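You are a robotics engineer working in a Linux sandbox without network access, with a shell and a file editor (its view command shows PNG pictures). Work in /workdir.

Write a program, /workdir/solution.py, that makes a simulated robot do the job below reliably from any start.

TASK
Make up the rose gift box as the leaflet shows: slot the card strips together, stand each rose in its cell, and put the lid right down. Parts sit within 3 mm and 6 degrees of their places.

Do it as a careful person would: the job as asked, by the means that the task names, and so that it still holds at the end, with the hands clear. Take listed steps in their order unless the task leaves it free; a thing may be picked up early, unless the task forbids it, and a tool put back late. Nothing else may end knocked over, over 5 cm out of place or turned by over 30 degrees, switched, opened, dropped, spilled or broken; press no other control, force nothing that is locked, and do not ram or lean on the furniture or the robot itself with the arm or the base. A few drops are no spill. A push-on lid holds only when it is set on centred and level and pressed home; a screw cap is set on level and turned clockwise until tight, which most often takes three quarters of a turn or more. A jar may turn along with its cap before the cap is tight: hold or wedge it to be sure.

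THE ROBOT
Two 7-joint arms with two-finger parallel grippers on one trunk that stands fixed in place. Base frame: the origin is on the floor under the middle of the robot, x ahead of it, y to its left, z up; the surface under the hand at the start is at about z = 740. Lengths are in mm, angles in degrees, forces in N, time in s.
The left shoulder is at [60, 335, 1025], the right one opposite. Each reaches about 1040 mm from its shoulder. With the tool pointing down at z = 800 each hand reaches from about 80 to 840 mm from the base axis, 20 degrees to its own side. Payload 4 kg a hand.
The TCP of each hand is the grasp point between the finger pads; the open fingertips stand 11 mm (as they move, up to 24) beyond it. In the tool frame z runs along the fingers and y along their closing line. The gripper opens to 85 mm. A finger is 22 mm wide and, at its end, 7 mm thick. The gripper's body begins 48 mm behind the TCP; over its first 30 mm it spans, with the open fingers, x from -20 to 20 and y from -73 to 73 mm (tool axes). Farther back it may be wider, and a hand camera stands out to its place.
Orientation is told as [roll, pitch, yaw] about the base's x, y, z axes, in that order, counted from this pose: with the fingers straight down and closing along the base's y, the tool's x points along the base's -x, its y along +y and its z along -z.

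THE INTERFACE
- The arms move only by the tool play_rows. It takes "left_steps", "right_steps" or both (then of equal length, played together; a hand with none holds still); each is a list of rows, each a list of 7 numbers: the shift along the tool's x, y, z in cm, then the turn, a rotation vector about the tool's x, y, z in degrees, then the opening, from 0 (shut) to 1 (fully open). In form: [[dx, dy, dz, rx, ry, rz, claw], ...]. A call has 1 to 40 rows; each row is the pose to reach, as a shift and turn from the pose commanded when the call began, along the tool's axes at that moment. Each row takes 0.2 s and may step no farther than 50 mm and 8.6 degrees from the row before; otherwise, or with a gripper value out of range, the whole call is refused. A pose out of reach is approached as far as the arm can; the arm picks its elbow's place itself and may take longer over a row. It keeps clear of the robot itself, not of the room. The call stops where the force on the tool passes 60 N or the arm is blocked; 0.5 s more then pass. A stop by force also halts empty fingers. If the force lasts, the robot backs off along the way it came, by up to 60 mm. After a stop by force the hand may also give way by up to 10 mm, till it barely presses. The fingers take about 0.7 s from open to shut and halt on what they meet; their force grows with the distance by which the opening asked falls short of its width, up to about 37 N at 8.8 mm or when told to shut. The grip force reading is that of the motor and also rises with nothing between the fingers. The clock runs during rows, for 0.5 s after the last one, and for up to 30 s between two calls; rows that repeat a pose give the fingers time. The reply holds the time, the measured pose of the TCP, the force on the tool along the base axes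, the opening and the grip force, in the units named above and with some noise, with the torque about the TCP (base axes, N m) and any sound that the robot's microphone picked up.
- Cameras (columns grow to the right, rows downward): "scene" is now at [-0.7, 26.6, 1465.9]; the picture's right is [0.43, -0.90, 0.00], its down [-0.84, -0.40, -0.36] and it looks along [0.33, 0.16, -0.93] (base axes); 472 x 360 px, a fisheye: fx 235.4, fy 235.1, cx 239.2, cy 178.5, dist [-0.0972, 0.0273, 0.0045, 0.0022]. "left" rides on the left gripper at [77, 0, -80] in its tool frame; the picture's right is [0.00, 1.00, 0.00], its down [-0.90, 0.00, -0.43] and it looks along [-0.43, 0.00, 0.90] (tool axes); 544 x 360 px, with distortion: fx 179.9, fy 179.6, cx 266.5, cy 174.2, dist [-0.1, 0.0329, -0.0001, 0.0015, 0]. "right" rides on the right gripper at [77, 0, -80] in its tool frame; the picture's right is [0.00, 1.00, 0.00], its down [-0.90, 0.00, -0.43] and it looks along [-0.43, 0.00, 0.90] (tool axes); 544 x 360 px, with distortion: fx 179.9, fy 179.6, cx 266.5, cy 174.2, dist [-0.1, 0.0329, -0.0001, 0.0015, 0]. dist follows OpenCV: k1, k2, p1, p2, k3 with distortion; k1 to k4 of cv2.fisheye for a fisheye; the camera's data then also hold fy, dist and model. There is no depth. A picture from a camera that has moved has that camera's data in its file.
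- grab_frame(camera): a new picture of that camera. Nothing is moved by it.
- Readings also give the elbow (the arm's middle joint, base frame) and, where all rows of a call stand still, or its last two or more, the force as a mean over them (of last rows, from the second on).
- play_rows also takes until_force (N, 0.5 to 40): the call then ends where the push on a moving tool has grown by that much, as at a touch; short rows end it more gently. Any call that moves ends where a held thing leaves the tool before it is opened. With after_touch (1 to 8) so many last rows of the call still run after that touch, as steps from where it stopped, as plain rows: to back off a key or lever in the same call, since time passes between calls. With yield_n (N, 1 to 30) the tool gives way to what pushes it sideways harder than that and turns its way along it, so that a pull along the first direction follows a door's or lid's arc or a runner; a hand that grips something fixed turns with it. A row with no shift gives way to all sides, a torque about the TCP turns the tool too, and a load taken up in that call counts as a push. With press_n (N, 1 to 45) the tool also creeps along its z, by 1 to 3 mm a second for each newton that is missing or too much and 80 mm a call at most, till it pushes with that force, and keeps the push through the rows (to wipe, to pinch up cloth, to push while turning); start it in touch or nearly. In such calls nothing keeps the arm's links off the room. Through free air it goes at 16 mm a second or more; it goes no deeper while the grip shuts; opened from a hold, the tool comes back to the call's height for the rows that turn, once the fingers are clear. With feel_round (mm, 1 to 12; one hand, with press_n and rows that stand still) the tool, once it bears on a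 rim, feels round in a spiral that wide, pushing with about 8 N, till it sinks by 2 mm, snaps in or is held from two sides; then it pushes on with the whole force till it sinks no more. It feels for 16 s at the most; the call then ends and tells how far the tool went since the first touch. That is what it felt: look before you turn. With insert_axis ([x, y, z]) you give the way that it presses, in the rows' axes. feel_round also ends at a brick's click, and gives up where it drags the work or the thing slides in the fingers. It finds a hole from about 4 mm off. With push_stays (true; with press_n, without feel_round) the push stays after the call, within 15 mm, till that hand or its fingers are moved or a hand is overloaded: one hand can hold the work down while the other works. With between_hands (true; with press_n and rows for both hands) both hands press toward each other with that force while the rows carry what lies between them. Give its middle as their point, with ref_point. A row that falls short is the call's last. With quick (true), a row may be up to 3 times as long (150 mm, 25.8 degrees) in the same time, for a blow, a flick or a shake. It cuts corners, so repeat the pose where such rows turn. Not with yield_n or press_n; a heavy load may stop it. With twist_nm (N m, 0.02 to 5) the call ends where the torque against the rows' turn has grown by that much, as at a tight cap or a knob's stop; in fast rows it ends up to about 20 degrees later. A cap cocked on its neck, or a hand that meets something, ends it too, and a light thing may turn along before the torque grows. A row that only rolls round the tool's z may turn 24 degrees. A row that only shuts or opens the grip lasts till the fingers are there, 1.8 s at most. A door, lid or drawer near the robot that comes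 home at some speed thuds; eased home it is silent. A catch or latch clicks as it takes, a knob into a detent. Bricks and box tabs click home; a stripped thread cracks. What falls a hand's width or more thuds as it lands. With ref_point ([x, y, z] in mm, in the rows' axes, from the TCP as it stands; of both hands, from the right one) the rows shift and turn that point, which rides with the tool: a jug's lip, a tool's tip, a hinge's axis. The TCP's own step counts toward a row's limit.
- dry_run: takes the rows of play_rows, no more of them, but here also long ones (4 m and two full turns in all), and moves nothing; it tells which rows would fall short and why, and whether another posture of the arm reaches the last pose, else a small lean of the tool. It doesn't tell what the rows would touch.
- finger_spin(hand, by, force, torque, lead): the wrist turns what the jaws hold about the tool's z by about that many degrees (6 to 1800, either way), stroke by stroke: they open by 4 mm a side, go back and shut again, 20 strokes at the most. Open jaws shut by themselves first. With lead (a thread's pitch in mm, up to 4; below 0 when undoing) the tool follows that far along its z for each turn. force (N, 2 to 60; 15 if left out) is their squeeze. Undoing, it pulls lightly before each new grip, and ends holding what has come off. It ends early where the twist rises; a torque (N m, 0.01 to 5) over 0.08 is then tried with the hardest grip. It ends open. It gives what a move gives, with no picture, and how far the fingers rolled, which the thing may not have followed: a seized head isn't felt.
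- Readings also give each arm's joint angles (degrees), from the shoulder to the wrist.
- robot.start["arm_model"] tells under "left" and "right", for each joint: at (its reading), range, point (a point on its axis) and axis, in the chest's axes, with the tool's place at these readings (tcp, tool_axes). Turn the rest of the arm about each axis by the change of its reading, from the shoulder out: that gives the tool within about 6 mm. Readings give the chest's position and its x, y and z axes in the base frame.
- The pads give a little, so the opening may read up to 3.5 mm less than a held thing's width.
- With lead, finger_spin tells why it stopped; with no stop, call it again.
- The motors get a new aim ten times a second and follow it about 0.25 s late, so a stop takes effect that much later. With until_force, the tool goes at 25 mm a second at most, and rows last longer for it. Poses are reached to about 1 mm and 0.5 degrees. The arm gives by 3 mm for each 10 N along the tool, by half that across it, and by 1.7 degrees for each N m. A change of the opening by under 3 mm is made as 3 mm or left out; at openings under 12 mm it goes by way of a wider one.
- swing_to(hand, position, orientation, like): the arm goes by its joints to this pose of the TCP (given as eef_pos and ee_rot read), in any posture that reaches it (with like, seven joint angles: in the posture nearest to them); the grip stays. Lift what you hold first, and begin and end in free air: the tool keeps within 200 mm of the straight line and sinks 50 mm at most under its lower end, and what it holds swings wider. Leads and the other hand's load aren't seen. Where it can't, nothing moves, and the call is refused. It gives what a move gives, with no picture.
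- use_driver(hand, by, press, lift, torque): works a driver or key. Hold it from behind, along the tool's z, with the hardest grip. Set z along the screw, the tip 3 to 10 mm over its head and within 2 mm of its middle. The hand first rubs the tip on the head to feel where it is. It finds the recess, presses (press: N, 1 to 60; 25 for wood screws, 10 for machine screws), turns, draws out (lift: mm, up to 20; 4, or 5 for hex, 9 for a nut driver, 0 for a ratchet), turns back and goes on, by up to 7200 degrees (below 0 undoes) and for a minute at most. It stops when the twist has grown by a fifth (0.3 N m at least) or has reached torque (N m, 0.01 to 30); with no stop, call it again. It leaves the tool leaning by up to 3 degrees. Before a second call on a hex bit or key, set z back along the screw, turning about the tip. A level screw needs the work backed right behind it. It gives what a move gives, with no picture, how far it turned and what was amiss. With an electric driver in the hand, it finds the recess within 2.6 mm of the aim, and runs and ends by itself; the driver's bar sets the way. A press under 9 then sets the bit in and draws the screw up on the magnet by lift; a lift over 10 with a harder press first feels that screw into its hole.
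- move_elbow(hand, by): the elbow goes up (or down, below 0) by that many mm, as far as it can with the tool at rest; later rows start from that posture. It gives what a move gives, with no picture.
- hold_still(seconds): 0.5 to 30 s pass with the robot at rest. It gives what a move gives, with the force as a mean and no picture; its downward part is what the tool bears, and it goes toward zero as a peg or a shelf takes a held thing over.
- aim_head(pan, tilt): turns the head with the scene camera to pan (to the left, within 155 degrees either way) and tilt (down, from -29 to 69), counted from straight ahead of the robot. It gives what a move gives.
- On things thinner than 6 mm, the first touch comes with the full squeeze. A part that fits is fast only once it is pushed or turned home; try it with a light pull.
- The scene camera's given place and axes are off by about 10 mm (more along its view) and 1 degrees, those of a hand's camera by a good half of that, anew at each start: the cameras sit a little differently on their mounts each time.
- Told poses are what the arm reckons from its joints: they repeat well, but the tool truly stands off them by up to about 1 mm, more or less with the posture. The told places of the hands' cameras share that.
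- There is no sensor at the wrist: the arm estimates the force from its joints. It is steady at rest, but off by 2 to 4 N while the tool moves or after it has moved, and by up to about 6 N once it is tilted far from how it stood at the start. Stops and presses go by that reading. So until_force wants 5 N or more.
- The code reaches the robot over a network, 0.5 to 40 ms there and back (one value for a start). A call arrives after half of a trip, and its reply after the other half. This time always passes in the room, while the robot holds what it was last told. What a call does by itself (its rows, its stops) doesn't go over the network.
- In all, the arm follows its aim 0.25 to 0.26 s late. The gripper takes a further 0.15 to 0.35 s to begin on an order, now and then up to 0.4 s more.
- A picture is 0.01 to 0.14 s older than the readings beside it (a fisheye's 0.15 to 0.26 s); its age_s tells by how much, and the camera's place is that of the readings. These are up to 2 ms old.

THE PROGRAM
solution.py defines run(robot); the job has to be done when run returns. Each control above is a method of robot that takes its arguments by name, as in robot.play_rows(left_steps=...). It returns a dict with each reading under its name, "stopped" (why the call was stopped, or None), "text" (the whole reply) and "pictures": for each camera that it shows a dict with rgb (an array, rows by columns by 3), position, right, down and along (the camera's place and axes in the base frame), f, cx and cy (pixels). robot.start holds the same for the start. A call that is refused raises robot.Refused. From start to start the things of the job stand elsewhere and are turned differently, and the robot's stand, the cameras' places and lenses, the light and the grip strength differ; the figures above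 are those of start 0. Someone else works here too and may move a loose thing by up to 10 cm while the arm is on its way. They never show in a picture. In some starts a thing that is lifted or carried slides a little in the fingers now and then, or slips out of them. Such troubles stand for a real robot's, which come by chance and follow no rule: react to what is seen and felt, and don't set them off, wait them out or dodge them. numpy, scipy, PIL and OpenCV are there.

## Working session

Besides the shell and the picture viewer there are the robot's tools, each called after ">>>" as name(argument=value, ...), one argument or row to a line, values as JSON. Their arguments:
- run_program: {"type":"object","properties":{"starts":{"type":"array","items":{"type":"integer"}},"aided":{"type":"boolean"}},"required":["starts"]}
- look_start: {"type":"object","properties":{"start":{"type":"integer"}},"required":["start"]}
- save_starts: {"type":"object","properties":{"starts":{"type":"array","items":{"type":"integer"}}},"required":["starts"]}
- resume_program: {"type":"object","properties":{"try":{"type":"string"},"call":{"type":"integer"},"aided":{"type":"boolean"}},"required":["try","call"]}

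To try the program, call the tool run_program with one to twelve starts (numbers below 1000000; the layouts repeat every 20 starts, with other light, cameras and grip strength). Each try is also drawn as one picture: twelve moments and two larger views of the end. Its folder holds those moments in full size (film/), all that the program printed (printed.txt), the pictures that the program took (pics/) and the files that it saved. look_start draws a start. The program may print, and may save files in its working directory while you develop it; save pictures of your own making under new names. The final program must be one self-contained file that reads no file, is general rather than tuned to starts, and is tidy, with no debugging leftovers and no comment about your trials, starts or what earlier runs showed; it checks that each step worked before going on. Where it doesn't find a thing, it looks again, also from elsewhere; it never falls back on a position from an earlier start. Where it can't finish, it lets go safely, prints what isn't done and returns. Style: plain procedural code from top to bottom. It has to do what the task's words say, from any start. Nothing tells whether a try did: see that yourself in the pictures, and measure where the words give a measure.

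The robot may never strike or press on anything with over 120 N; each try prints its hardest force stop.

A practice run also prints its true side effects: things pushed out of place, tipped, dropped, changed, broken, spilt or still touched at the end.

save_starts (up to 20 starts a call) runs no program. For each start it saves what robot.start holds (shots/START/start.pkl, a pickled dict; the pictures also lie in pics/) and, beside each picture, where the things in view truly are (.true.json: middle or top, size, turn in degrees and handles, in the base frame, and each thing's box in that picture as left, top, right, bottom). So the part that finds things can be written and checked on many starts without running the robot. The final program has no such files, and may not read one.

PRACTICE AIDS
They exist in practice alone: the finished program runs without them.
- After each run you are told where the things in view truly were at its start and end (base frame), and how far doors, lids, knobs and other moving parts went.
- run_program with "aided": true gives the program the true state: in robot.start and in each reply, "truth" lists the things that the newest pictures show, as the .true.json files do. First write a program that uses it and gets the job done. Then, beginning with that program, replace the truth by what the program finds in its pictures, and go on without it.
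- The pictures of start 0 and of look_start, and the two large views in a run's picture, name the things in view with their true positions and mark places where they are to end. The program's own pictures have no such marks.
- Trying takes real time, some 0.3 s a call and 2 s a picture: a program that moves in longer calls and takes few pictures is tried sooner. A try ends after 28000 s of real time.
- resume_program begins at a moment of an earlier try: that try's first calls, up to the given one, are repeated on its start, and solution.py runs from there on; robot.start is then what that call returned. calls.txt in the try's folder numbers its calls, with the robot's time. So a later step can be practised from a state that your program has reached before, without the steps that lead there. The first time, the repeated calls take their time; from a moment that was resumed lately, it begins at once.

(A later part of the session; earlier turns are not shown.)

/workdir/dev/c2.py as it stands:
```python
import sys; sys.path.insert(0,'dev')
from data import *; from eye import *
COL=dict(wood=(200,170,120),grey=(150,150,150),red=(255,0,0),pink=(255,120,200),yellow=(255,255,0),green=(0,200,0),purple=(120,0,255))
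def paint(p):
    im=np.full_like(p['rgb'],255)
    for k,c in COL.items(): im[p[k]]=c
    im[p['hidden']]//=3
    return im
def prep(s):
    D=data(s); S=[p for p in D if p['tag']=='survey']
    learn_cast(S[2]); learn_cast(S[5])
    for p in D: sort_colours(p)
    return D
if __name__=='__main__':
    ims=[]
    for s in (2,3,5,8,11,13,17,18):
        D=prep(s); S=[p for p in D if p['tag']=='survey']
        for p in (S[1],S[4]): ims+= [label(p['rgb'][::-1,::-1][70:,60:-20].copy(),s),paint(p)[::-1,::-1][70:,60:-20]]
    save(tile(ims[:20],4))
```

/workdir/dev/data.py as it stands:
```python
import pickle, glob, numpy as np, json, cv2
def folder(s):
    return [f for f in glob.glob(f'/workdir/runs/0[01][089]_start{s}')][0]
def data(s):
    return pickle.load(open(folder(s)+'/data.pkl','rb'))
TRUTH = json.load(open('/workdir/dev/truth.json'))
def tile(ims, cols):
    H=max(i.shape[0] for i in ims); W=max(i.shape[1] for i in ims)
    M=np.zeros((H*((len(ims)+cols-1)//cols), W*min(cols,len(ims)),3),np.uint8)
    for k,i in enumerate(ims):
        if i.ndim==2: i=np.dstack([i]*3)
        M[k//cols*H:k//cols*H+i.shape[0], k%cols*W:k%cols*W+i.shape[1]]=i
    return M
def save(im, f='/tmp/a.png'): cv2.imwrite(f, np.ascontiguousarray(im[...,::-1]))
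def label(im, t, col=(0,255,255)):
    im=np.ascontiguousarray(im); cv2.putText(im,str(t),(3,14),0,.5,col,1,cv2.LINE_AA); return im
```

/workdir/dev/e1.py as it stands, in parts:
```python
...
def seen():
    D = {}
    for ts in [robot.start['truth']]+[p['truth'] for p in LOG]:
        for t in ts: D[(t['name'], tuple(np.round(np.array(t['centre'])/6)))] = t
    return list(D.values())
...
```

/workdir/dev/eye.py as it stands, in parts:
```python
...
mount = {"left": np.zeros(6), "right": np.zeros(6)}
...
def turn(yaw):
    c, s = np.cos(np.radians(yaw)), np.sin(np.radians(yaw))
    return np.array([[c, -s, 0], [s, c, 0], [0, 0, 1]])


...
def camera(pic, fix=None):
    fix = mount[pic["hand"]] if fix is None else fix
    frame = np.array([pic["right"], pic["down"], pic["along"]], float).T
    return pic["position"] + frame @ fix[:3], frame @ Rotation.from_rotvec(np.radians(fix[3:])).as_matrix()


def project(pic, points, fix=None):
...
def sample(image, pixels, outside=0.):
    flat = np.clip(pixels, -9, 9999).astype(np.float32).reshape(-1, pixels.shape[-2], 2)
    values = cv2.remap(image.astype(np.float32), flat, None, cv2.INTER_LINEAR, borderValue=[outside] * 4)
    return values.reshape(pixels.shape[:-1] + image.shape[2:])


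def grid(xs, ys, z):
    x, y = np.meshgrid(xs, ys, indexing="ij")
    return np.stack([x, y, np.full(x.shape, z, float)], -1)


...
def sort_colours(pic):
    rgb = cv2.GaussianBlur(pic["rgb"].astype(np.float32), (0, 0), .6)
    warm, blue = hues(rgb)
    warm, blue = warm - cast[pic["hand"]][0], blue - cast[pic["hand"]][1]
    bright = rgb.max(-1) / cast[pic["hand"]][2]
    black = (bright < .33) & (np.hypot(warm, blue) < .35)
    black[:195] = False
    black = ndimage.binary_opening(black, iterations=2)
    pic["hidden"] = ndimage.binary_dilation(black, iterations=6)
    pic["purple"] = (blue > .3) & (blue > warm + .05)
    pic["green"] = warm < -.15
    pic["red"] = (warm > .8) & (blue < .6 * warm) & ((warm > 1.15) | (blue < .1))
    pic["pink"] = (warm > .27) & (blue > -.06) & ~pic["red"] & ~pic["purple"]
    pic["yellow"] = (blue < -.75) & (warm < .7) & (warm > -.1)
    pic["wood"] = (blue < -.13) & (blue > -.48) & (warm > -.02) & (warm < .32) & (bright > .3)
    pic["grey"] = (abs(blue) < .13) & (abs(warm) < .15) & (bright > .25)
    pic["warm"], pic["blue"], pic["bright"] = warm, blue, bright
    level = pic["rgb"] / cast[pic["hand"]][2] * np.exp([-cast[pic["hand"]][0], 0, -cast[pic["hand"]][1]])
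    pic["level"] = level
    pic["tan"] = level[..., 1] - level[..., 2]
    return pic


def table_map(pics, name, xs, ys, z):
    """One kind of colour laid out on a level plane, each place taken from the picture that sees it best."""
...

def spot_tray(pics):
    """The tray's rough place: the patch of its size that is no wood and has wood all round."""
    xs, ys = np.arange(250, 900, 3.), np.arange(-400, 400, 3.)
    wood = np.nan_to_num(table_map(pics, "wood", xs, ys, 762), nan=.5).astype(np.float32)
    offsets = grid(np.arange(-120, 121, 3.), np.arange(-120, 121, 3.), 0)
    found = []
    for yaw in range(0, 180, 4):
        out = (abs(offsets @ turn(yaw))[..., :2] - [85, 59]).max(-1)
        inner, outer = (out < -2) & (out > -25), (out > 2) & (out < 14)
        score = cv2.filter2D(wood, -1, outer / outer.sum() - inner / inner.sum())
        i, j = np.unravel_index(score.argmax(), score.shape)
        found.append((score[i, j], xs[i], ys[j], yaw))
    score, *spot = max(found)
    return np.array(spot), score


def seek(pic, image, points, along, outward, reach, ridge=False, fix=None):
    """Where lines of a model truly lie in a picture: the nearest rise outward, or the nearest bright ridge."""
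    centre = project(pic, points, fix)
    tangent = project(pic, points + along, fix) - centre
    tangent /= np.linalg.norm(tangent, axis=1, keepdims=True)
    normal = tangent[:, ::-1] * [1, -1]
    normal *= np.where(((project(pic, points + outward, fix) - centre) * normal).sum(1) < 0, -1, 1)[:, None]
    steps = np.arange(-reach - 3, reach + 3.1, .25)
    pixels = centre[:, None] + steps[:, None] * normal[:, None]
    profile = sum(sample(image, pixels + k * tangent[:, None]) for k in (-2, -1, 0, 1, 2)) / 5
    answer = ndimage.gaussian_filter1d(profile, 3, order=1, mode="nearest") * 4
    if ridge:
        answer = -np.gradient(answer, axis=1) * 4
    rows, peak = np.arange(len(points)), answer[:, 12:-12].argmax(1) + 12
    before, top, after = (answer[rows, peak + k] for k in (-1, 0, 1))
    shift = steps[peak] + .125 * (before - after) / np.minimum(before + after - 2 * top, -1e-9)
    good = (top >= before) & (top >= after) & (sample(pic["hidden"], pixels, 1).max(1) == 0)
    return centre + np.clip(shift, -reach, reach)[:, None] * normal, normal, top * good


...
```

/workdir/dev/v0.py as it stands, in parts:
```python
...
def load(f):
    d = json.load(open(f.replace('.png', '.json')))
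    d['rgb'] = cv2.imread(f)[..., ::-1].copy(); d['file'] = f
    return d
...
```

View /tmp/a.png

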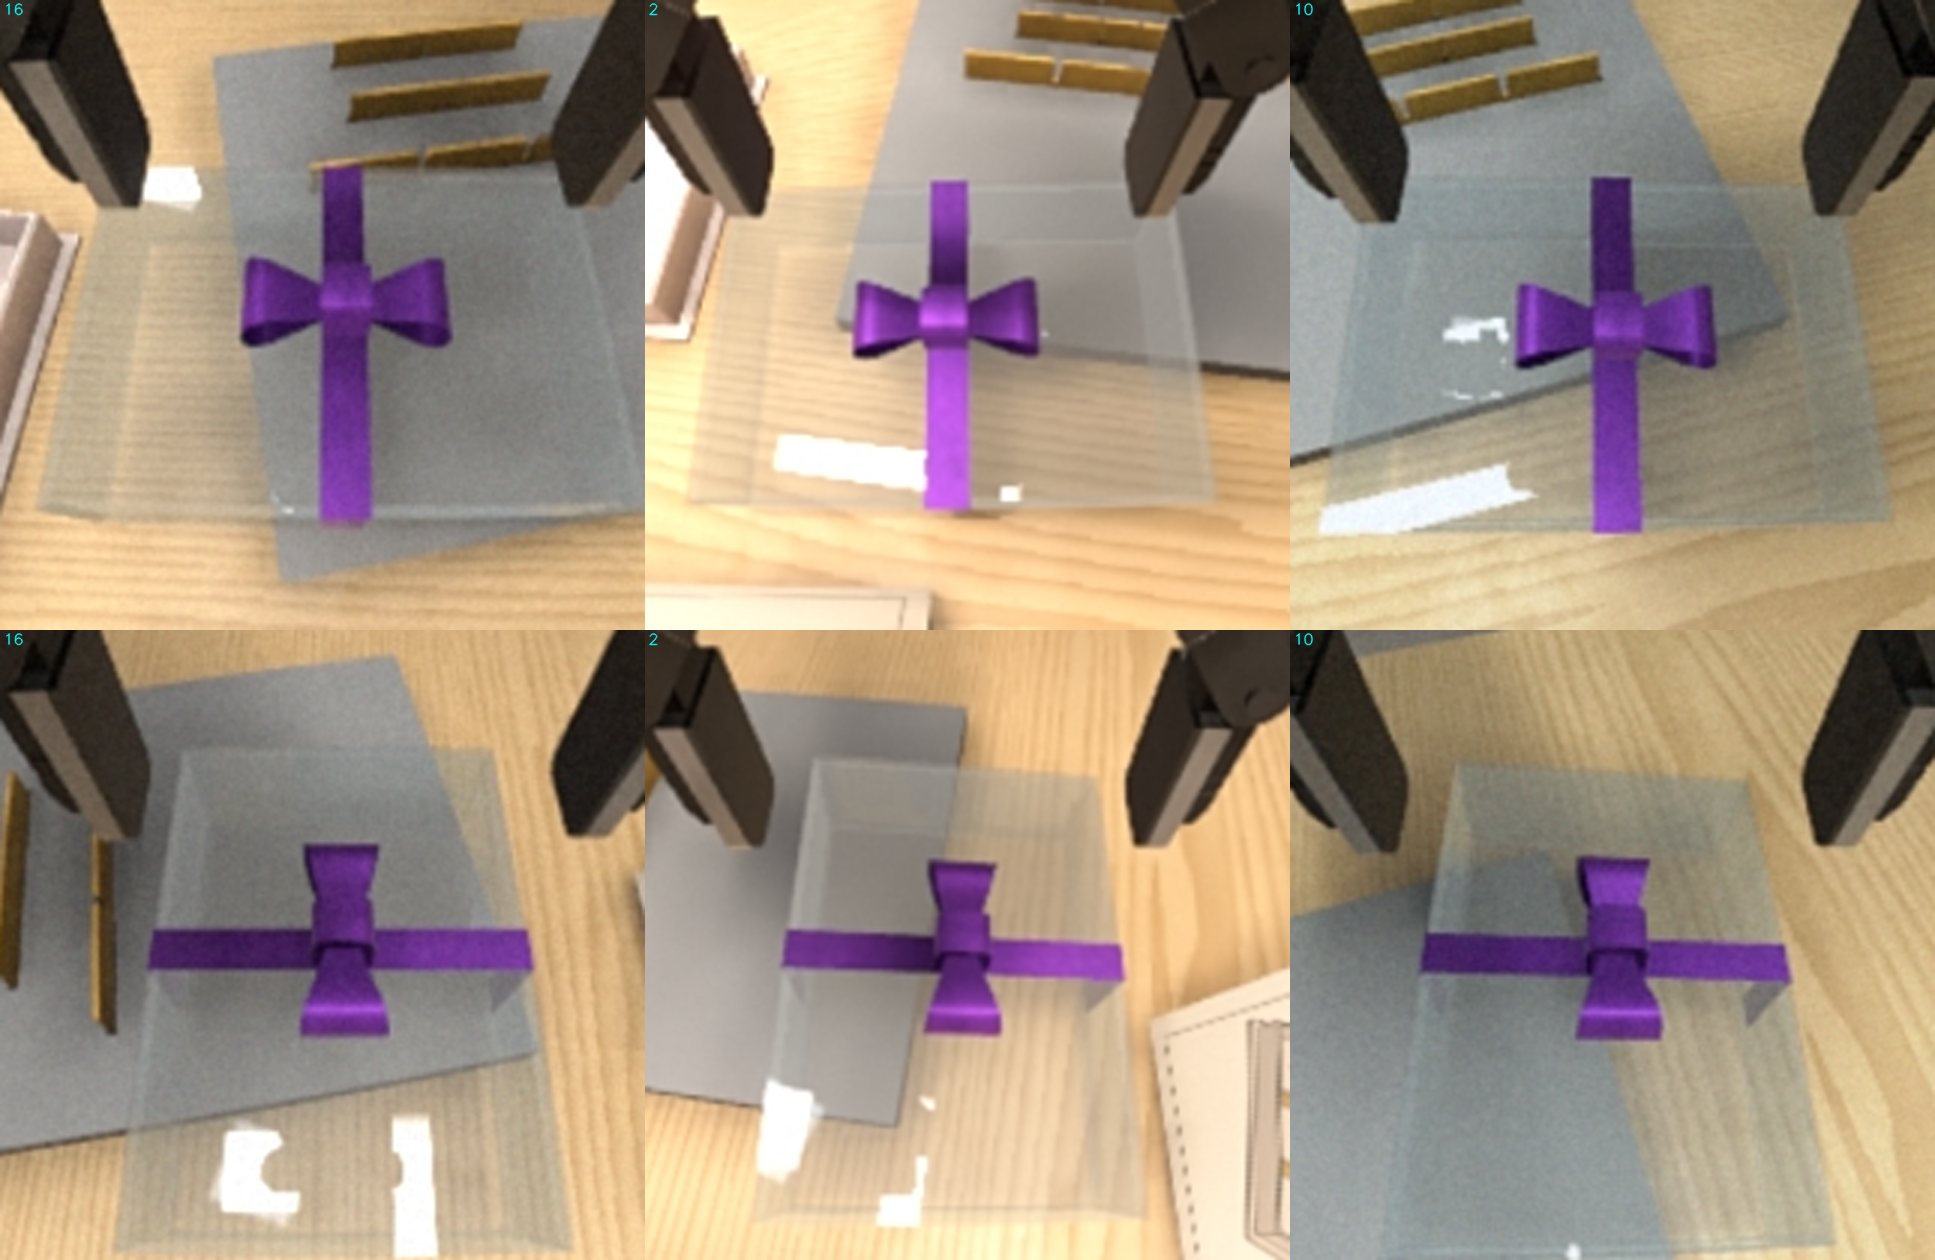

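```bash
cd /workdir && cat >> dev/eye.py <<'E'


BLOOM = np.array([[-13, 11], [-3.4, 21], [11.5, 21], [20, 13]], float)
STALK = np.array([[-20, 12.7], [-13, 12.7]], float)


def rays(pic, pixels):
    lens = np.array([[pic["f"], 0, pic["cx"]], [0, pic["fy"], pic["cy"]], [0, 0, 1]])
    flat = cv2.undistortPointsIter(np.array(pixels, float).reshape(-1, 1, 2), lens, np.array(pic["dist"], float),
                                   None, None, (3, 30, 1e-6))[:, 0]
    ways = np.c_[flat, np.ones(len(flat))] @ camera(pic)[1].T
    return ways / np.linalg.norm(ways, axis=1, keepdims=True)


def on_level(pic, pixels, z):
    origin, ways = camera(pic)[0], rays(pic, pixels)
    return origin + ways * (z - origin[2]) / np.minimum(ways[:, 2:], -1e-6)


def extent(rings, slope):
    """How far a body of rings (height, radius) reaches in a direction; slope is its cosine to their axis."""
    slope = np.asarray(slope)[..., None]
    return (rings[:, 0] * slope + rings[:, 1] * np.sqrt(np.maximum(1 - slope ** 2, 1e-9))).max(-1)


def rose_outline(pic, colour, centre):
    """Planes through the camera that touch a rose's outline and its green base."""
    origin = camera(pic)[0]
    sight = (centre - origin) / np.linalg.norm(centre - origin)
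    right = np.cross(sight, camera(pic)[1][:, 1])
    right /= np.linalg.norm(right)
    up = np.cross(sight, right)
    u, v = np.meshgrid(*[np.arange(-45, 45.1, .5)] * 2, indexing="ij")
    patch = centre + u[..., None] * right + v[..., None] * up
    pixels = project(pic, patch)
    warm, blue = sample(pic["warm"], pixels), sample(pic["blue"], pixels)
    if colour == "red":
        bloom = (warm > .55) & (sample(ndimage.binary_dilation(pic["red"], iterations=2), pixels) > .5)
    elif colour == "pink":
        bloom = (warm > .24) & (blue > -.1) & (sample(ndimage.binary_dilation(pic["red"], iterations=4), pixels) < .5)
    else:
        bloom = (blue < -.58) & (warm < .7) & (warm > -.05)
    parts, count = ndimage.label(ndimage.binary_opening(bloom, iterations=4))
    votes = np.bincount(parts[np.hypot(u, v) < 25], minlength=count + 1)[1:]
    if count == 0 or votes.max() < 400:
        return None
    bloom = ndimage.binary_fill_holes(parts == votes.argmax() + 1)
    green = ndimage.binary_opening(warm < -.1, iterations=2)
    parts, count = ndimage.label(green)
    votes = np.bincount(parts[ndimage.binary_dilation(bloom, iterations=8)], minlength=count + 2)[1:]
    green = (parts == votes.argmax() + 1) & (votes.max() > 30)
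    angles = np.radians(np.arange(0, 360, 15))
    ways = np.cos(angles)[:, None] * right + np.sin(angles)[:, None] * up
    hidden = ndimage.binary_dilation(sample(pic["hidden"], pixels, 1) > 0)
    planes = []
    for mask in (bloom | green, green):
        if not mask.any():
            planes.append(np.zeros((0, 3)))
            continue
        touch = ((patch[mask] - centre) @ ways.T).argmax(0)
        edge = patch[mask][touch] - origin
        normals = ways - sight * ((edge * ways).sum(1) / (edge @ sight))[:, None]
        planes.append((normals / np.linalg.norm(normals, axis=1, keepdims=True))[~hidden[mask][touch]])
    return {"origin": origin, "sight": sight, "outline": planes[0], "base": planes[1], "green": green.sum() / 4}


def rose_errors(views, centre, axis, bloat, shape=None):
    whole = np.r_[BLOOM, STALK] if shape is None else shape
    errors = [[bloat]]
    for view in views:
        offset = centre - view["origin"]
        errors.append(view["outline"] @ offset + extent(whole, view["outline"] @ axis) + bloat)
        gap = view["base"] @ offset + extent(whole[-2:], view["base"] @ axis) + bloat
        facing = view["sight"] @ axis
        errors.append(np.where((view["base"] @ axis < -.5) | (facing > .1), gap, np.minimum(gap, 0)))
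        if len(gap) == 0:
            errors.append(np.full(24, 12 * max(0., facing + .6)))
    return np.concatenate(errors)


def heading(tilt, yaw):
    return turn(yaw) @ [np.sin(np.radians(tilt)), 0, np.cos(np.radians(tilt))]


def fit_rose(pics, colour, centre):
    """A rose's middle and axis from its outlines; None where it isn't seen."""
    views = [view for view in (rose_outline(pic, colour, centre) for pic in pics) if view and len(view["outline"]) > 12]
    if len(views) < 2:
        return None
    normals = np.concatenate([view["outline"] for view in views])
    reach = np.concatenate([view["outline"] @ view["origin"] for view in views])
    trials = []
    for tilt, yaw in [(0, 0), (180, 0)] + [(t, y) for t in (60, 90, 135) for y in range(0, 360, 20)]:
        axis = heading(tilt, yaw)
        middle = np.linalg.lstsq(normals, reach - extent(np.r_[BLOOM, STALK], normals @ axis), rcond=None)[0]
        trials.append((np.log1p(rose_errors(views, middle, axis, 0) ** 2 / 4).sum(), np.r_[middle, axis, 0]))

    def errors(x):
        size = np.linalg.norm(x[3:6])
        return np.r_[rose_errors(views, x[:3], x[3:6] / size, x[6]), size - 1]

    best = min((least_squares(errors, x, loss="cauchy") for _, x in sorted(trials, key=lambda t: t[0])[:3]),
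               key=lambda fit: fit.cost)
    axis = best.x[3:6] / np.linalg.norm(best.x[3:6])
    return {"colour": colour, "centre": best.x[:3], "axis": axis, "tilt": np.degrees(np.arccos(axis[2])),
            "error": np.mean(np.minimum(abs(best.fun), 5)), "bloat": best.x[6], "views": views}
E
cat > dev/c5.py <<'E'
import sys; sys.path.insert(0,'dev')
from c2 import *
np.set_printoptions(suppress=True, linewidth=220, precision=2)
F=pickle.load(open('dev/fix.pkl','rb'))
OUT=[]
for s in range(20):
    if s==4: continue
    D=prep(s); mount['right'][:]=F[s,'right'][:6]
    P=[p for p in D if p['tag']=='rose']
    for k in range(0,len(P),2):
        pics=P[k:k+2]
        T=[t for t in pics[1]['truth']+pics[0]['truth'] if t['name']=='rolled rose']
        t=min(T,key=lambda t:sum(np.linalg.norm(project(p,np.array(t['centre']))-[266,174]) for p in pics))
        c=np.array(t['centre'])
        uv=project(pics[1],c+np.random.randn(300,3)*8)
        col=max(('red','pink','yellow'),key=lambda n:sample(pics[1][n],uv).sum())
        r=fit_rose(pics,col,c+np.random.randn(3)*3)
        if r is None: print(s,col,c,'none'); continue
        r['truth']=t; r['s']=s; OUT.append(r)
        e=r['centre']-c
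        if t['tilt']>3 or abs(e).max()>2.5 or r['tilt']>10: print(s,col,c,t['tilt'],'->',e,round(r['tilt']),'err %.2f bloat %.2f'%(r['error'],r['bloat']),[int(v['green']) for v in r['views']])
U=[r for r in OUT if r['truth']['tilt']<3]
E=np.array([np.r_[r['centre']-r['truth']['centre'],r['tilt'],r['error'],r['bloat']] for r in U]); print(len(U),np.median(E,0),E.std(0))
pickle.dump(OUT,open('/tmp/roses.pkl','wb'))
E
time python3 dev/c5.py
```

```text
0 red [ 684. -165.  774.] 0 -> [-0.23 -2.75 -1.23] 26 err 0.22 bloat -0.45 [0, 0]
0 yellow [ 508. -145.  774.] 0 -> [ 0.79 -2.47 -2.3 ] 21 err 0.17 bloat -0.55 [0, 0]
0 pink [ 602. -189.  774.] 0 -> [-0.19 -3.21 -1.92] 26 err 0.16 bloat 0.09 [0, 0]
0 pink [ 499. -309.  774.] 0 -> [ 1.36 -1.2  -0.64] 19 err 0.22 bloat -0.07 [0, 0]
0 red [ 530. -210.  774.] 0 -> [-0.26 -2.9  -1.5 ] 25 err 0.21 bloat -0.44 [0, 0]
1 red [830. -67. 763.] 134 -> [-0.05  0.21 -0.27] 138 err 0.49 bloat -1.10 [222, 510]
1 pink [ 666. -180.  774.] 0 -> [-0.74 -1.36 -1.73] 25 err 0.17 bloat -0.20 [0, 0]
1 pink [ 553. -297.  774.] 0 -> [-1.52 -1.01 -1.29] 30 err 0.20 bloat -0.15 [0, 0]
1 red [ 581. -206.  774.] 0 -> [ 1.28  0.72 -1.58] 17 err 0.19 bloat -0.49 [0, 0]
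2 red [ 632. -140.  760.] 180 -> [ 0.12  0.02 -0.6 ] 177 err 0.69 bloat -0.81 [543, 564]
2 yellow [ 530. -245.  774.] 0 -> [-0.32 -1.79 -4.16] 17 err 0.22 bloat -0.25 [0, 0]
2 pink [ 551. -339.  774.] 0 -> [-1.5  -3.3  -1.44] 47 err 0.28 bloat 0.40 [0, 0]
2 pink [ 442. -477.  760.] 180 -> [ 0.15 -2.06 -2.33] 177 err 0.50 bloat -0.48 [643, 597]
2 yellow [ 646. -449.  760.] 67 -> [-1.54 -0.66 -0.88] 72 err 0.28 bloat -1.11 [126, 97]
3 red [ 703. -161.  760.] 65 -> [-1.33 -0.84 -0.77] 72 err 0.37 bloat -1.20 [150, 87]
3 pink [ 561. -223.  774.] 0 -> [-1.68 -0.68  0.73] 14 err 0.24 bloat -0.06 [0, 0]
3 pink [ 499. -426.  760.] 180 -> [-0.15 -1.44 -0.41] 177 err 0.53 bloat -0.65 [559, 525]
3 yellow [ 685. -287.  761.] 4 -> [ 0.27 -1.22 -1.23] 7 err 0.28 bloat -0.36 [0, 0]
5 red [ 463. -134.  761.] 177 -> [ 1.    1.24 -0.68] 174 err 0.51 bloat -0.47 [604, 653]
5 yellow [ 347. -147.  760.] 180 -> [ 0.45  0.49 -0.78] 177 err 0.44 bloat -0.06 [627, 582]
5 pink [ 483. -355.  774.] 0 -> [-0.79 -1.3   0.22] 46 err 0.23 bloat -0.02 [0, 0]
5 yellow [ 560. -448.  760.] 66 -> [-0.31  2.03 -0.56] 80 err 0.50 bloat -0.87 [210, 149]
5 red [ 390. -333.  774.] 0 -> [-0.65 -1.31 -2.33] 24 err 0.21 bloat -0.07 [0, 0]
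6 red [ 528. -153.  774.] 0 -> [-0.67 -2.35 -0.25] 28 err 0.21 bloat -0.49 [0, 0]
6 yellow [ 379. -171.  774.] 0 -> [ 0.06 -1.77 -2.62] 18 err 0.20 bloat -0.46 [0, 0]
6 pink [ 469. -286.  774.] 0 -> [-1.71 -2.17 -1.55] 26 err 0.17 bloat -0.00 [0, 0]
6 pink [ 340. -432.  760.] 180 -> [-0.32 -0.28  0.47] 177 err 0.40 bloat -0.51 [628, 620]
6 yellow [ 523. -423.  760.] 0 -> [-0.72 -2.1  -3.37] 16 err 0.17 bloat 0.12 [0, 0]
6 red [ 378. -239.  774.] 0 -> [ 0.21 -1.27 -2.42] 17 err 0.17 bloat -0.19 [0, 0]
7 red [593. -77. 761.] 3 -> [-0.42 -0.72 -3.74] 17 err 0.18 bloat 0.15 [0, 0]
7 yellow [ 489. -148.  774.] 0 -> [-0.5  -0.53 -3.62] 17 err 0.21 bloat -0.37 [0, 0]
7 red [ 619. -254.  774.] none
7 pink [ 487. -358.  760.] 0 -> [ 0.62 -0.4  -0.75] 22 err 0.21 bloat -0.41 [0, 0]
7 yellow [ 687. -313.  774.] 0 -> [ 0.34 -0.64 -1.02] 22 err 0.20 bloat -0.37 [0, 0]
7 red [ 568. -186.  774.] 0 -> [-0.61 -0.61 -3.17] 17 err 0.18 bloat -0.04 [0, 0]
8 red [ 633. -223.  761.] 67 -> [-0.9   0.26  0.51] 72 err 0.50 bloat -0.93 [169, 133]
8 yellow [ 437. -165.  774.] 0 -> [ 0.48 -2.1  -2.16] 18 err 0.19 bloat -0.40 [0, 0]
8 pink [ 531. -224.  774.] 0 -> [ 0.27 -2.93 -3.37] 19 err 0.15 bloat 0.32 [0, 0]
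8 pink [ 398. -427.  760.] 0 -> [-2.   -3.31 -4.79] 29 err 0.19 bloat 0.23 [0, 0]
8 yellow [ 565. -317.  774.] 0 -> [ 1.34 -0.07  1.73] 10 err 0.28 bloat -0.94 [0, 0]
8 red [ 433. -241.  774.] 0 -> [-0.81 -2.81 -1.26] 26 err 0.19 bloat -0.28 [0, 0]
9 red [ 641. -227.  774.] 0 -> [-2.01 -0.4   0.61] 38 err 0.26 bloat -0.59 [0, 0]
9 yellow [ 543. -186.  760.] 0 -> [-0.99 -1.41 -1.1 ] 30 err 0.28 bloat -0.28 [0, 0]
9 pink [ 675. -309.  774.] 0 -> [-1.18 -1.19 -2.15] 26 err 0.18 bloat 0.00 [0, 0]
9 pink [ 589. -412.  774.] 0 -> [-0.73 -0.71 -3.08] 19 err 0.21 bloat 0.06 [0, 0]
9 yellow [ 682. -385.  774.] 0 -> [ 0.83  0.26 -0.7 ] 21 err 0.20 bloat -0.89 [0, 0]
9 red [ 576. -318.  774.] 0 -> [-1.74 -0.68 -1.14] 27 err 0.20 bloat -0.51 [0, 0]
10 red [ 615. -120.  760.] 0 -> [ 0.09  0.2  -0.98] 12 err 0.26 bloat -0.05 [0, 0]
10 yellow [ 512. -173.  774.] 0 -> [ 0.88  0.5  -1.24] 17 err 0.19 bloat -0.38 [0, 0]
10 pink [ 643. -259.  774.] 0 -> [-0.79 -2.17 -0.93] 25 err 0.15 bloat 0.09 [0, 0]
10 pink [ 553. -418.  760.] 0 -> [-0.37 -2.12 -3.32] 18 err 0.17 bloat 0.24 [0, 0]
10 yellow [ 643. -335.  774.] 0 -> [-2.   -2.15 -2.25] 25 err 0.18 bloat -0.16 [0, 0]
10 red [ 566. -268.  774.] 0 -> [-1.16 -2.52 -2.05] 25 err 0.20 bloat -0.00 [0, 0]
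11 red [ 744. -154.  760.] 64 -> [-1.91  0.39  1.49] 70 err 0.53 bloat -1.37 [159, 104]
11 yellow [526. -50. 760.] 180 -> [ 0.46  0.59 -0.91] 177 err 0.53 bloat -0.36 [649, 565]
11 pink [ 636. -237.  774.] 0 -> [-1.6  -1.21 -0.31] 27 err 0.19 bloat -0.28 [0, 0]
11 pink [ 494. -342.  774.] 0 -> [ 0.42  1.07 -0.59] 11 err 0.23 bloat -0.21 [0, 0]
11 yellow [ 654. -443.  763.] 134 -> [-0.14 -0.19 -0.27] 137 err 0.39 bloat -0.91 [304, 459]
11 red [ 574. -227.  774.] 0 -> [-1.24 -1.15 -1.09] 27 err 0.23 bloat -0.57 [0, 0]
12 yellow [ 539. -132.  774.] 0 -> [-1.08 -1.39 -1.51] 25 err 0.19 bloat -0.44 [0, 0]
12 pink [ 594. -208.  774.] 0 -> [ 1.11  0.4  -0.5 ] 18 err 0.20 bloat -0.01 [0, 0]
12 pink [ 556. -280.  774.] 0 -> [ 0.02 -0.83 -3.54] 18 err 0.17 bloat 0.51 [0, 0]
12 yellow [ 653. -381.  760.] 0 -> [ 0.57  1.17 -0.54] 11 err 0.20 bloat -0.05 [0, 0]
12 red [ 520. -199.  774.] 0 -> [-1.32 -1.54 -1.74] 25 err 0.19 bloat -0.14 [0, 0]
13 red [ 642. -331.  763.] 141 -> [-0.84 -0.02  0.52] 140 err 0.40 bloat -0.63 [498, 596]
13 yellow [ 397. -291.  774.] 0 -> [-1.98 -2.24 -2.58] 28 err 0.19 bloat -0.63 [0, 0]
13 pink [ 456. -390.  774.] 0 -> [-2.07 -1.33 -2.04] 27 err 0.17 bloat -0.03 [0, 0]
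13 pink [ 347. -505.  760.] 0 -> [-1.83 -0.12 -1.33] 24 err 0.22 bloat -0.11 [0, 0]
13 yellow [ 539. -454.  761.] 4 -> [ 0.4   0.04 -1.85] 6 err 0.22 bloat -0.24 [0, 0]
13 red [ 392. -381.  774.] 0 -> [ 0.3  -0.15 -0.37] 10 err 0.24 bloat -0.71 [0, 0]
14 red [ 555. -105.  760.] 0 -> [-2.29 -0.22  0.2 ] 13 err 0.22 bloat -0.89 [0, 0]
14 yellow [ 478. -166.  760.] 0 -> [-3.12 -1.21  0.31] 50 err 0.27 bloat -0.50 [0, 0]
14 pink [ 510. -320.  774.] 0 -> [-3.56 -1.99 -2.85] 28 err 0.17 bloat -0.07 [0, 0]
14 pink [ 429. -382.  774.] 0 -> [-3.46 -0.77 -0.48] 29 err 0.17 bloat -0.43 [0, 0]
14 yellow [ 534. -456.  774.] 0 -> [-3.03 -0.26 -0.01] 28 err 0.18 bloat -0.95 [0, 0]
14 red [ 441. -302.  774.] 0 -> [-1.34 -0.92 -1.92] 21 err 0.17 bloat -0.49 [0, 0]
15 red [ 445. -100.  760.] 180 -> [-0.01 -0.19  0.21] 177 err 0.51 bloat -0.78 [557, 602]
15 yellow [390. -76. 761.] 74 -> [0.39 0.03 1.43] 72 err 0.60 bloat -1.56 [166, 167]
15 pink [ 509. -284.  774.] 0 -> [-1.64 -1.73 -0.29] 28 err 0.20 bloat -0.41 [0, 0]
15 pink [ 421. -462.  760.] 0 -> [-1.68 -0.81 -0.52] 27 err 0.20 bloat -0.74 [0, 0]
15 yellow [ 696. -363.  761.] 90 -> [ 0.61 -0.23  1.79] 94 err 0.63 bloat -1.59 [148, 215]
15 red [ 430. -283.  774.] 0 -> [-0.88 -2.18 -1.09] 27 err 0.21 bloat -0.46 [0, 0]
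16 red [508. -54. 760.] 65 -> [0.08 0.73 1.59] 69 err 0.59 bloat -1.82 [106, 136]
16 yellow [ 368. -107.  760.] 0 -> [ 0.34  0.31 -0.47] 17 err 0.20 bloat -0.16 [0, 0]
16 pink [ 482. -269.  774.] 0 -> [-1.86 -2.12 -1.25] 27 err 0.19 bloat -0.12 [0, 0]
16 pink [ 354. -347.  774.] 0 -> [-2.37 -2.46 -0.63] 29 err 0.17 bloat -0.22 [0, 0]
16 red [ 411. -274.  774.] 0 -> [-2.35 -0.53  1.51] 37 err 0.25 bloat -0.63 [0, 0]
17 red [ 513. -234.  774.] 0 -> [-1.58 -1.45 -1.09] 27 err 0.19 bloat -0.12 [0, 0]
17 yellow [ 405. -215.  761.] 4 -> [-0.25  1.73 -0.28] 13 err 0.25 bloat -0.22 [0, 0]
17 pink [ 503. -354.  774.] 0 -> [-2.   -1.48 -1.01] 24 err 0.18 bloat 0.10 [0, 0]
17 pink [ 404. -538.  760.] 180 -> [-0.53  0.25 -1.14] 178 err 0.40 bloat -0.14 [621, 626]
17 yellow [ 520. -415.  774.] 0 -> [-2.08 -0.55 -0.96] 27 err 0.23 bloat -0.53 [0, 0]
17 red [ 443. -346.  774.] 0 -> [-2.14 -1.82 -1.42] 28 err 0.21 bloat -0.11 [0, 0]
18 red [ 671. -229.  774.] 0 -> [ 1.44 -0.87 -1.06] 17 err 0.21 bloat -0.21 [0, 0]
18 yellow [ 479. -246.  774.] 0 -> [ 1.6  -1.87 -2.99] 19 err 0.17 bloat -0.26 [0, 0]
18 pink [ 595. -306.  774.] 0 -> [ 1.26 -1.49 -0.38] 20 err 0.17 bloat 0.03 [0, 0]
18 yellow [ 640. -429.  760.] 0 -> [-1.09 -2.53 -2.35] 26 err 0.21 bloat 0.07 [0, 0]
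18 red [ 524. -332.  774.] 0 -> [ 0.95 -1.75 -2.68] 19 err 0.17 bloat 0.03 [0, 0]
19 red [ 627. -162.  760.] 1 -> [ 0.31  1.48 -0.24] 12 err 0.22 bloat -0.29 [0, 0]
19 yellow [ 450. -120.  760.] 0 -> [-0.84 -1.26  1.79] 51 err 0.28 bloat -0.35 [0, 0]
19 pink [ 489. -262.  774.] 0 -> [ 0.33 -1.01 -2.89] 18 err 0.17 bloat 0.38 [0, 0]
19 yellow [ 592. -320.  774.] 0 -> [-1.67  4.18 11.62] 29 err 0.21 bloat -2.01 [0, 0]
19 red [ 425. -255.  774.] 0 -> [-0.56 -0.96 -1.22] 24 err 0.21 bloat -0.22 [0, 0]
89 [-0.67 -1.15 -1.1  22.46  0.2  -0.22] [1.22 1.24 1.85 9.7  0.03 0.36]
real	0m22.899s
user	0m21.457s
sys	0m0.874s
```

```bash
cd /workdir && cat > dev/c6.py <<'E'
import sys; sys.path.insert(0,'dev')
from c2 import *
np.set_printoptions(suppress=True, linewidth=220, precision=2)
R=[r for r in pickle.load(open('/tmp/roses.pkl','rb')) if not (r['s']==19 and r['centre'][2]>780)]
def one(r,shape):
    t=r['truth']; az=np.degrees(np.arctan2(r['axis'][1],r['axis'][0])); tilt=t['tilt']
    def f(x): return rose_errors(r['views'],np.r_[x[:2],t['centre'][2]+x[4]],heading(tilt,x[2]),x[3],shape)
    s=least_squares(lambda x:np.r_[f(x),x[4]*2],np.r_[r['centre'][:2],az,0,0],loss='cauchy'); return s.x
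shape=np.array([[-13,11],[-3.4,21],[5,21],[11.5,20],[20,13],[-20,12.7],[-13,12.7]],float)
for it in range(4):
    X=[one(r,shape) for r in R]
    def g(p):
        sh=p.reshape(-1,2)
        return np.concatenate([rose_errors(r['views'],np.r_[x[:2],r['truth']['centre'][2]+x[4]],heading(r['truth']['tilt'],x[2]),x[3]-np.mean([x[3] for x in X]),sh) for r,x in zip(R,X)]+[(p-shape.ravel())*.5])
    s=least_squares(g,shape.ravel(),loss='cauchy'); shape=s.x.reshape(-1,2); print(shape.ravel(),np.mean(abs(s.fun)))
E=np.array([np.r_[x[:2]-r['truth']['centre'][:2],x[3:]] for r,x in zip(R,X)]); print(E.mean(0),E.std(0),abs(E).max(0))
E
time python3 dev/c6.py
```

```text
[-13.    11.     6.18  21.59   2.37  21.57  11.68  18.99  18.84  13.61 -19.77  12.85 -12.1   12.1 ] 0.21410587871890208
[-13.    11.     5.7   21.69   2.87  21.7   11.81  18.93  18.51  13.32 -19.73  12.72 -12.11  11.93] 0.19268050373579837
[-13.    11.     5.56  21.73   2.95  21.74  11.78  18.96  18.3   13.18 -19.7   12.64 -12.26  11.87] 0.18941345864978368
[-13.    11.     5.54  21.74   2.97  21.75  12.36  18.63  18.51  12.21 -19.67  12.58 -12.39  11.86] 0.18777324659256117
[-0.28 -0.11 -0.   -0.02] [0.61 0.71 0.33 0.68] [2.21 2.08 1.14 3.32]
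real	0m17.295s
user	0m23.237s
sys	0m0.119s
```

```bash
cd /workdir && python3 - <<'E'
s=open('dev/eye.py').read()
s=s.replace('''BLOOM = np.array([[-13, 11], [-3.4, 21], [11.5, 21], [20, 13]], float)
STALK = np.array([[-20, 12.7], [-13, 12.7]], float)''','''BLOOM = np.array([[3, 21.7], [5.6, 21.7], [12, 18.8], [18.5, 13]])
STALK = np.array([[-19.7, 12.7], [-12.3, 12]])''')
s=s.replace('''    pic["tan"] = level[..., 1] - level[..., 2]
''','''    pic["tan"] = level[..., 1] - level[..., 2]
    pic["violet"] = np.clip(level[..., 2] - level[..., 1], -.02, None)
''')
a=s.index('def spot_tray'); b=s.index('def seek')
s=s[:a]+'''def best_match(values, xs, ys, pattern):
    """The place (x, y, yaw) where a map is highest on a pattern's inner part and lowest on its outer part."""
    steps = np.arange(-120, 121, xs[1] - xs[0])
    found = []
    for yaw in range(0, 180, 3):
        inner, outer = pattern(*np.moveaxis(abs(grid(steps, steps, 0) @ turn(yaw))[..., :2], -1, 0))
        score = cv2.filter2D(values.astype(np.float32), -1, inner / inner.sum() - outer / outer.sum())
        i, j = np.unravel_index(score.argmax(), score.shape)
        found.append((score[i, j], xs[i], ys[j], yaw))
    score, *spot = max(found)
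    return np.array(spot), score


def tray_pattern(x, y):
    out = np.maximum(x - 85, y - 59)
    return (out < -2) & (out > -25), (out > 2) & (out < 14)


def ribbon_pattern(x, y):
    out = np.minimum(np.maximum(x - 7, y - 59), np.maximum(x - 32, y - 11))
    return out < -1, (out > 4) & (out < 16) & (y < 55)


def strip_pattern(length):
    return lambda x, y: ((x < length / 2 - 2) & (y < 1.5), (x < length / 2 + 14) & (y < 14) & ((y > 8) | (x > length / 2 + 5) & (y < 3)))


def spot_tray(pics):
    """The tray's rough place: the patch of its size that is no wood and has wood all round."""
    xs, ys = np.arange(250, 900, 3.), np.arange(-400, 400, 3.)
    return best_match(1 - np.nan_to_num(table_map(pics, "wood", xs, ys, 762), nan=.5), xs, ys, tray_pattern)


def spot_lid(pics):
    xs, ys = np.arange(250, 950, 3.), np.arange(-100, 650, 3.)
    return best_match(np.nan_to_num(table_map(pics, "purple", xs, ys, 803)), xs, ys, ribbon_pattern)


def spot_strip(pics, length):
    xs, ys = np.arange(200, 850, 1.5), np.arange(0, 650, 1.5)
    gold = np.clip(-np.nan_to_num(table_map(pics, "blue", xs, ys, 765), nan=-1) / .2, 0, 1)
    return best_match(gold, xs, ys, strip_pattern(length))


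'''+s[b:]
s+='''

def ribbon_edges(eye, dims):
    """The ribbon's edges that show from eye, in the lid's own frame: points, ways along and ways out."""
    wide, half, drop = dims[:3]
    edges = []
    for side in (-1, 1):
        outside = side * eye[1] > half + 12
        for across in (-1, 1):
            edges += [([across * wide, side * y, 0], [0, 1, 0], [across, 0, 0]) for y in range(24, 56, 3)]
            if outside:
                edges += [([across * wide, side * half, -z], [0, 0, 1], [across, 0, 0]) for z in np.arange(6, 36, 3)]
        for x in (-3, -1, 1, 3):
            if outside:
                edges.append(([x, side * half, -drop], [1, 0, 0], [0, 0, -1]))
            elif side * eye[1] < half - 12:
                edges.append(([x, side * half, 0], [1, 0, 0], [0, side, 0]))
    return [np.array(part, float) for part in zip(*edges)]
'''
open('dev/eye.py','w').write(s)
E
cat > dev/c7.py <<'E'
import sys; sys.path.insert(0,'dev')
from c2 import *
np.set_printoptions(suppress=True, linewidth=220, precision=2)
F=pickle.load(open('dev/fix.pkl','rb'))
def frame(x): return Rotation.from_euler('xyz',x[3:6],degrees=True).as_matrix()
def fitlid(pics,x):
    x=np.r_[x,7,59.5,44]
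    for reach in (9,6,3,2,2):
        M=[]
        for p in pics:
            R=frame(x); eye=(camera(p)[0]-x[:3])@R
            P,A,O=ribbon_edges(eye,x[6:])
            pix,n,st=seek(p,-p['violet'],P@R.T+x[:3],A@R.T,O@R.T,reach)
            M.append((eye,pix,n,st>.015))
        x0=x.copy()
        def res(x):
            R=frame(x)
            return np.concatenate([((project(p,ribbon_edges(m[0],np.r_[x[6],np.clip(x[7],x0[7]-1e-3,x0[7]+1e-3),x[8]])[0]*[1,x[7]/np.clip(x[7],x0[7]-1e-3,x0[7]+1e-3),1]@R.T+x[:3])-m[1])*m[2]).sum(1)[m[3]] for p,m in zip(pics,M)]+[x[3:5]*.03,(x[6:]-[7,59.5,44])*(.05 if reach<4 else 10)])
        s=least_squares(res,x,loss='soft_l1' if reach>3 else 'cauchy',f_scale=1 if reach>3 else .4); x=s.x
    return x,np.median(abs(s.fun)),len(s.fun)
for s in range(20):
    D=prep(s); mount['left'][:]=F[s,'left'][:6]
    S=[p for p in D if p['tag']=='survey' and p['hand']=='left']
    t=[t for t in TRUTH[str(s)] if t['name']=='clear lid'][0]
    sp,sc=spot_lid(S)
    x,r,n=fitlid([p for p in D if p['tag']=='lid']+S,np.r_[sp[:2],800,0,0,sp[2]])
    R=frame(x); c=x[:3]+R@[0,0,-12]
    e=sp-np.r_[t['centre'][:2],t['yaw']]; e[2]=(e[2]+90)%180-90
    st,ss=spot_strip(S,155); T=[t for t in TRUTH[str(s)] if t['name']=='long card strip'][0]; es=st-np.r_[T['centre'][:2],T['yaw']%180]
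    print(s,'%.2f'%sc,e,'|',c-t['centre'],'%.1f'%((x[5]-t['yaw']+90)%180-90),t['tilt'],'%.1f'%np.degrees(np.arccos(R[2,2])),x[6:],'%.2f'%r,n,'| strip %.2f'%ss,es)
E
time python3 dev/c7.py
```

```text
0 0.88 [7. 1. 0.] | [0.91 0.24 1.37] -0.0 6 7.1 [ 6.86 58.92 45.36] 0.15 295 | strip 0.86 [ 1.   2.5 -1. ]
1 0.88 [-1.  1. -1.] | [-0.78 -0.42  2.68] 0.0 0 0.2 [ 6.61 58.75 49.7 ] 0.14 241 | strip 0.82 [ 0. -1.  1.]
2 0.81 [7. 3. 2.] | [1.72 0.31 0.23] 0.3 7 8.4 [ 6.75 59.31 49.16] 0.19 291 | strip 0.83 [-0.5 -1.5  0. ]
3 0.85 [ 1. -4. -3.] | [ 0.02 -0.45  2.46] -0.3 7 6.3 [ 6.71 58.92 44.31] 0.19 277 | strip 0.87 [-0.5  0.5  0. ]
4 0.81 [ 6. -4. -6.] | [-0.35 -1.36  1.98] 0.1 9 9.2 [ 6.8  58.83 47.  ] 0.22 263 | strip 0.95 [ 0.  -3.5  1. ]
5 0.94 [ 1. -2.  2.] | [-1.05 -0.26  2.43] 0.5 0 1.2 [ 6.75 59.02 42.68] 0.24 318 | strip 0.97 [-1.  -1.5  1. ]
6 0.95 [-1.  2. -1.] | [ 0.08 -0.15  3.1 ] -0.4 0 0.4 [ 6.78 58.73 17.98] 0.21 287 | strip 0.96 [ 1. -1. -1.]
7 0.86 [ 9.  4. -1.] | [ 0.38 -0.1   2.43] -0.2 7 7.8 [ 6.87 58.84 44.57] 0.19 274 | strip 0.91 [0.5 0.  1. ]
8 0.91 [ 3.  2. -1.] | [ 0.82 -0.48  2.41] 0.2 8 7.5 [ 6.7  58.6  44.72] 0.17 323 | strip 1.00 [2.  0.5 0. ]
9 0.92 [6. 4. 0.] | [-1.05 -0.4   2.13] 0.1 0 0.5 [ 6.83 58.65 43.21] 0.17 287 | strip 0.98 [-1.5 -0.5  1. ]
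10 0.84 [ 7. -2. -4.] | [0.52 0.55 1.73] 0.6 7 7.5 [ 6.83 59.12 44.26] 0.19 221 | strip 0.92 [-0.5  0.5  1. ]
11 0.89 [ 3.  8. -1.] | [-0.87 -0.69  2.7 ] 0.2 0 1.9 [ 6.83 58.86 44.34] 0.15 209 | strip 0.96 [-0.5  1.5 -1. ]
12 0.75 [ 1.  0. -5.] | [-1.17  0.48  2.76] -0.2 7 8.5 [ 6.81 58.33 44.  ] 0.23 195 | strip 0.85 [ 0. -2.  0.]
13 0.91 [3. 4. 0.] | [1.01 0.26 1.97] 0.2 6 5.4 [ 6.89 58.71 44.43] 0.19 297 | strip 0.97 [ 1.5  0.  -1. ]
14 0.95 [0. 4. 1.] | [-0.01  2.34  1.92] 0.4 0 0.2 [ 6.9  56.53 47.04] 0.16 329 | strip 0.98 [-0.5  1.5  0. ]
15 0.96 [1. 2. 0.] | [ 0.75 -0.14  2.55] 0.2 0 1.8 [ 6.91 58.9  43.3 ] 0.16 336 | strip 0.99 [2.5 0.  2. ]
16 0.93 [-1.  1.  2.] | [-0.12 -0.29  2.07] -0.6 0 1.7 [ 6.92 59.07 44.  ] 0.16 281 | strip 0.96 [0.  0.5 1. ]
17 0.91 [-1.  4.  2.] | [-0.65 -0.03  2.08] 0.4 6 7.4 [ 6.74 58.71 45.66] 0.14 301 | strip 1.00 [-0.5 -1.  -1. ]
18 0.87 [ 6.  1. -2.] | [1.19 0.66 1.54] 0.2 7 7.6 [ 6.97 58.86 48.82] 0.11 242 | strip 0.92 [1.5 1.5 0. ]
19 0.91 [4. 5. 1.] | [ 0.78 -0.73  2.5 ] 0.4 0 0.8 [ 6.83 58.8  43.55] 0.15 340 | strip 0.94 [0.5 2.  0. ]
real	0m39.482s
user	0m37.852s
sys	0m1.017s
```

```bash
cd /workdir && python3 -c "
import sys; sys.path.insert(0,'dev')
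from data import *
L=np.array([60,335]);R=np.array([60,-335])
for s in range(20):
    T=TRUTH[str(s)]; g=lambda n:[t for t in T if t['name']==n]
    t=g('gift tray')[0]; c=np.array(t['centre'][:2]); a=np.radians(t['yaw']); M=np.array([[np.cos(a),np.sin(a)],[-np.sin(a),np.cos(a)]])
    cells=np.array([[x,y] for x in(-52,0,52) for y in(-26,26)])@M+c
    d=lambda p,S:np.linalg.norm(np.array(p)[...,:2]-S,axis=-1)
    ro=np.array([r['centre'] for r in g('rolled rose')])
    print(s,c,'L %d cellsL %d R %d cellsR %d-%d'%(d(c,L),d(cells,L).max(),d(c,R),d(cells,R).min(),d(cells,R).max()),'rosesR',np.sort(d(ro,R)).astype(int)[[0,-2,-1]],'lid %d'%d(g('clear lid')[0]['centre'],L),'rb',g('gift rose board')[0]['centre'][:2],g('gift rose board')[0]['yaw'],'sb',g('card strip board')[0]['centre'][:2])
import pickle
st=pickle.load(open('shots/0/start.pkl','rb')); m=st['arm_model']['right']; print(json.dumps(m,default=lambda a:np.round(a,2).tolist()))
"
```

```text
0 [587.  79.] L 585 cellsL 622 R 670 cellsR 613-727 rosesR [439 561 646] lid 628 rb [580.0, -210.0] -90.0 sb [559.0, 379.0]
1 [648. 108.] L 630 cellsL 664 R 736 cellsR 678-794 rosesR [494 625 815] lid 650 rb [616.0, -182.0] -88.0 sb [596.0, 389.0]
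2 [570.   1.] L 609 cellsL 666 R 610 cellsR 552-668 rosesR [407 596 604] lid 611 rb [525.0, -312.0] -103.0 sb [508.0, 252.0]
3 [611.  81.] L 606 cellsL 664 R 690 cellsR 659-724 rosesR [445 626 666] lid 586 rb [543.0, -236.0] -97.0 sb [518.0, 393.0]
4 [663. 151.] L 630 cellsL 686 R 774 cellsR 744-807 rosesR [504 726 727] lid 662 rb [570.0, -129.0] -92.0 sb [574.0, 436.0]
5 [485. -56.] L 577 cellsL 633 R 508 cellsR 450-566 rosesR [323 450 512] lid 490 rb [440.0, -327.0] -83.0 sb [404.0, 238.0]
6 [472.  60.] L 495 cellsL 530 R 570 cellsR 513-628 rosesR [296 471 502] lid 462 rb [405.0, -250.0] -89.0 sb [421.0, 339.0]
7 [607. 109.] L 591 cellsL 642 R 704 cellsR 657-752 rosesR [427 592 627] lid 637 rb [580.0, -210.0] -90.0 sb [552.0, 370.0]
8 [555.  11.] L 591 cellsL 646 R 603 cellsR 545-661 rosesR [350 505 583] lid 544 rb [483.0, -244.0] -93.0 sb [467.0, 285.0]
9 [635. -11.] L 671 cellsL 724 R 660 cellsR 618-703 rosesR [505 615 624] lid 628 rb [626.0, -313.0] -85.0 sb [617.0, 283.0]
10 [593.  21.] L 618 cellsL 671 R 640 cellsR 595-688 rosesR [480 587 595] lid 657 rb [593.0, -258.0] -91.0 sb [583.0, 320.0]
11 [626.  61.] L 628 cellsL 672 R 690 cellsR 635-746 rosesR [434 603 707] lid 647 rb [586.0, -234.0] -93.0 sb [574.0, 380.0]
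12 [659.  11.] L 681 cellsL 739 R 691 cellsR 633-749 rosesR [479 594 630] lid 662 rb [569.0, -206.0] -98.0 sb [572.0, 341.0]
13 [ 450. -111.] L 592 cellsL 637 R 449 cellsR 393-506 rosesR [333 493 582] lid 513 rb [408.0, -376.0] -106.0 sb [428.0, 206.0]
14 [516.  45.] L 540 cellsL 593 R 593 cellsR 535-651 rosesR [371 489 545] lid 523 rb [487.0, -322.0] -115.0 sb [459.0, 345.0]
15 [514.   0.] L 564 cellsL 596 R 564 cellsR 506-622 rosesR [373 451 636] lid 495 rb [459.0, -289.0] -85.0 sb [445.0, 272.0]
16 [508.  26.] L 544 cellsL 602 R 575 cellsR 519-631 rosesR [294 511 528] lid 450 rb [461.0, -275.0] -92.0 sb [421.0, 283.0]
17 [531.  -9.] L 583 cellsL 625 R 572 cellsR 515-630 rosesR [365 464 466] lid 530 rb [493.0, -345.0] -88.0 sb [475.0, 265.0]
18 [629. -27.] L 674 cellsL 724 R 647 cellsR 593-700 rosesR [428 587 620] lid 619 rb [552.0, -305.0] -82.0 sb [560.0, 276.0]
19 [450.  50.] L 483 cellsL 532 R 548 cellsR 490-605 rosesR [373 532 592] lid 520 rb [475.0, -256.0] -92.0 sb [468.0, 324.0]
{"at": [-14.0, 16.74, -48.2, 87.81, 12.5, 80.94, 144.99], "range": [[-175.0, 175.0], [-126.0, 126.0], [-175.0, 175.0], [2.0, 145.0], [-175.0, 175.0], [-117.0, 117.0], [-175.0, 175.0]], "point": [[60.0, -330.0, -128.4], [58.7, -335.2, 0.0], [115.9, -356.1, 201.5], [171.3, -365.5, 404.3], [336.8, -242.4, 373.3], [422.4, -182.3, 356.9], [422.6, -181.8, 189.4]], "axis": [[0.0, 0.0, 1.0], [0.242, 0.9703, 0.0], [-0.2794, 0.0697, -0.9576], [-0.5313, 0.8195, 0.2147], [-0.8098, -0.5657, 0.1552], [-0.5726, 0.8199, 0.0008], [-0.0014, -0.002, 1.0]], "slides": [false, false, false, false, false, false, false], "tcp": [422.8, -181.5, 47.4], "tool_axes": [[-1.0, 0.0015, -0.0014], [0.0015, 1.0, 0.002], [0.0014, 0.002, -1.0]]}
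```

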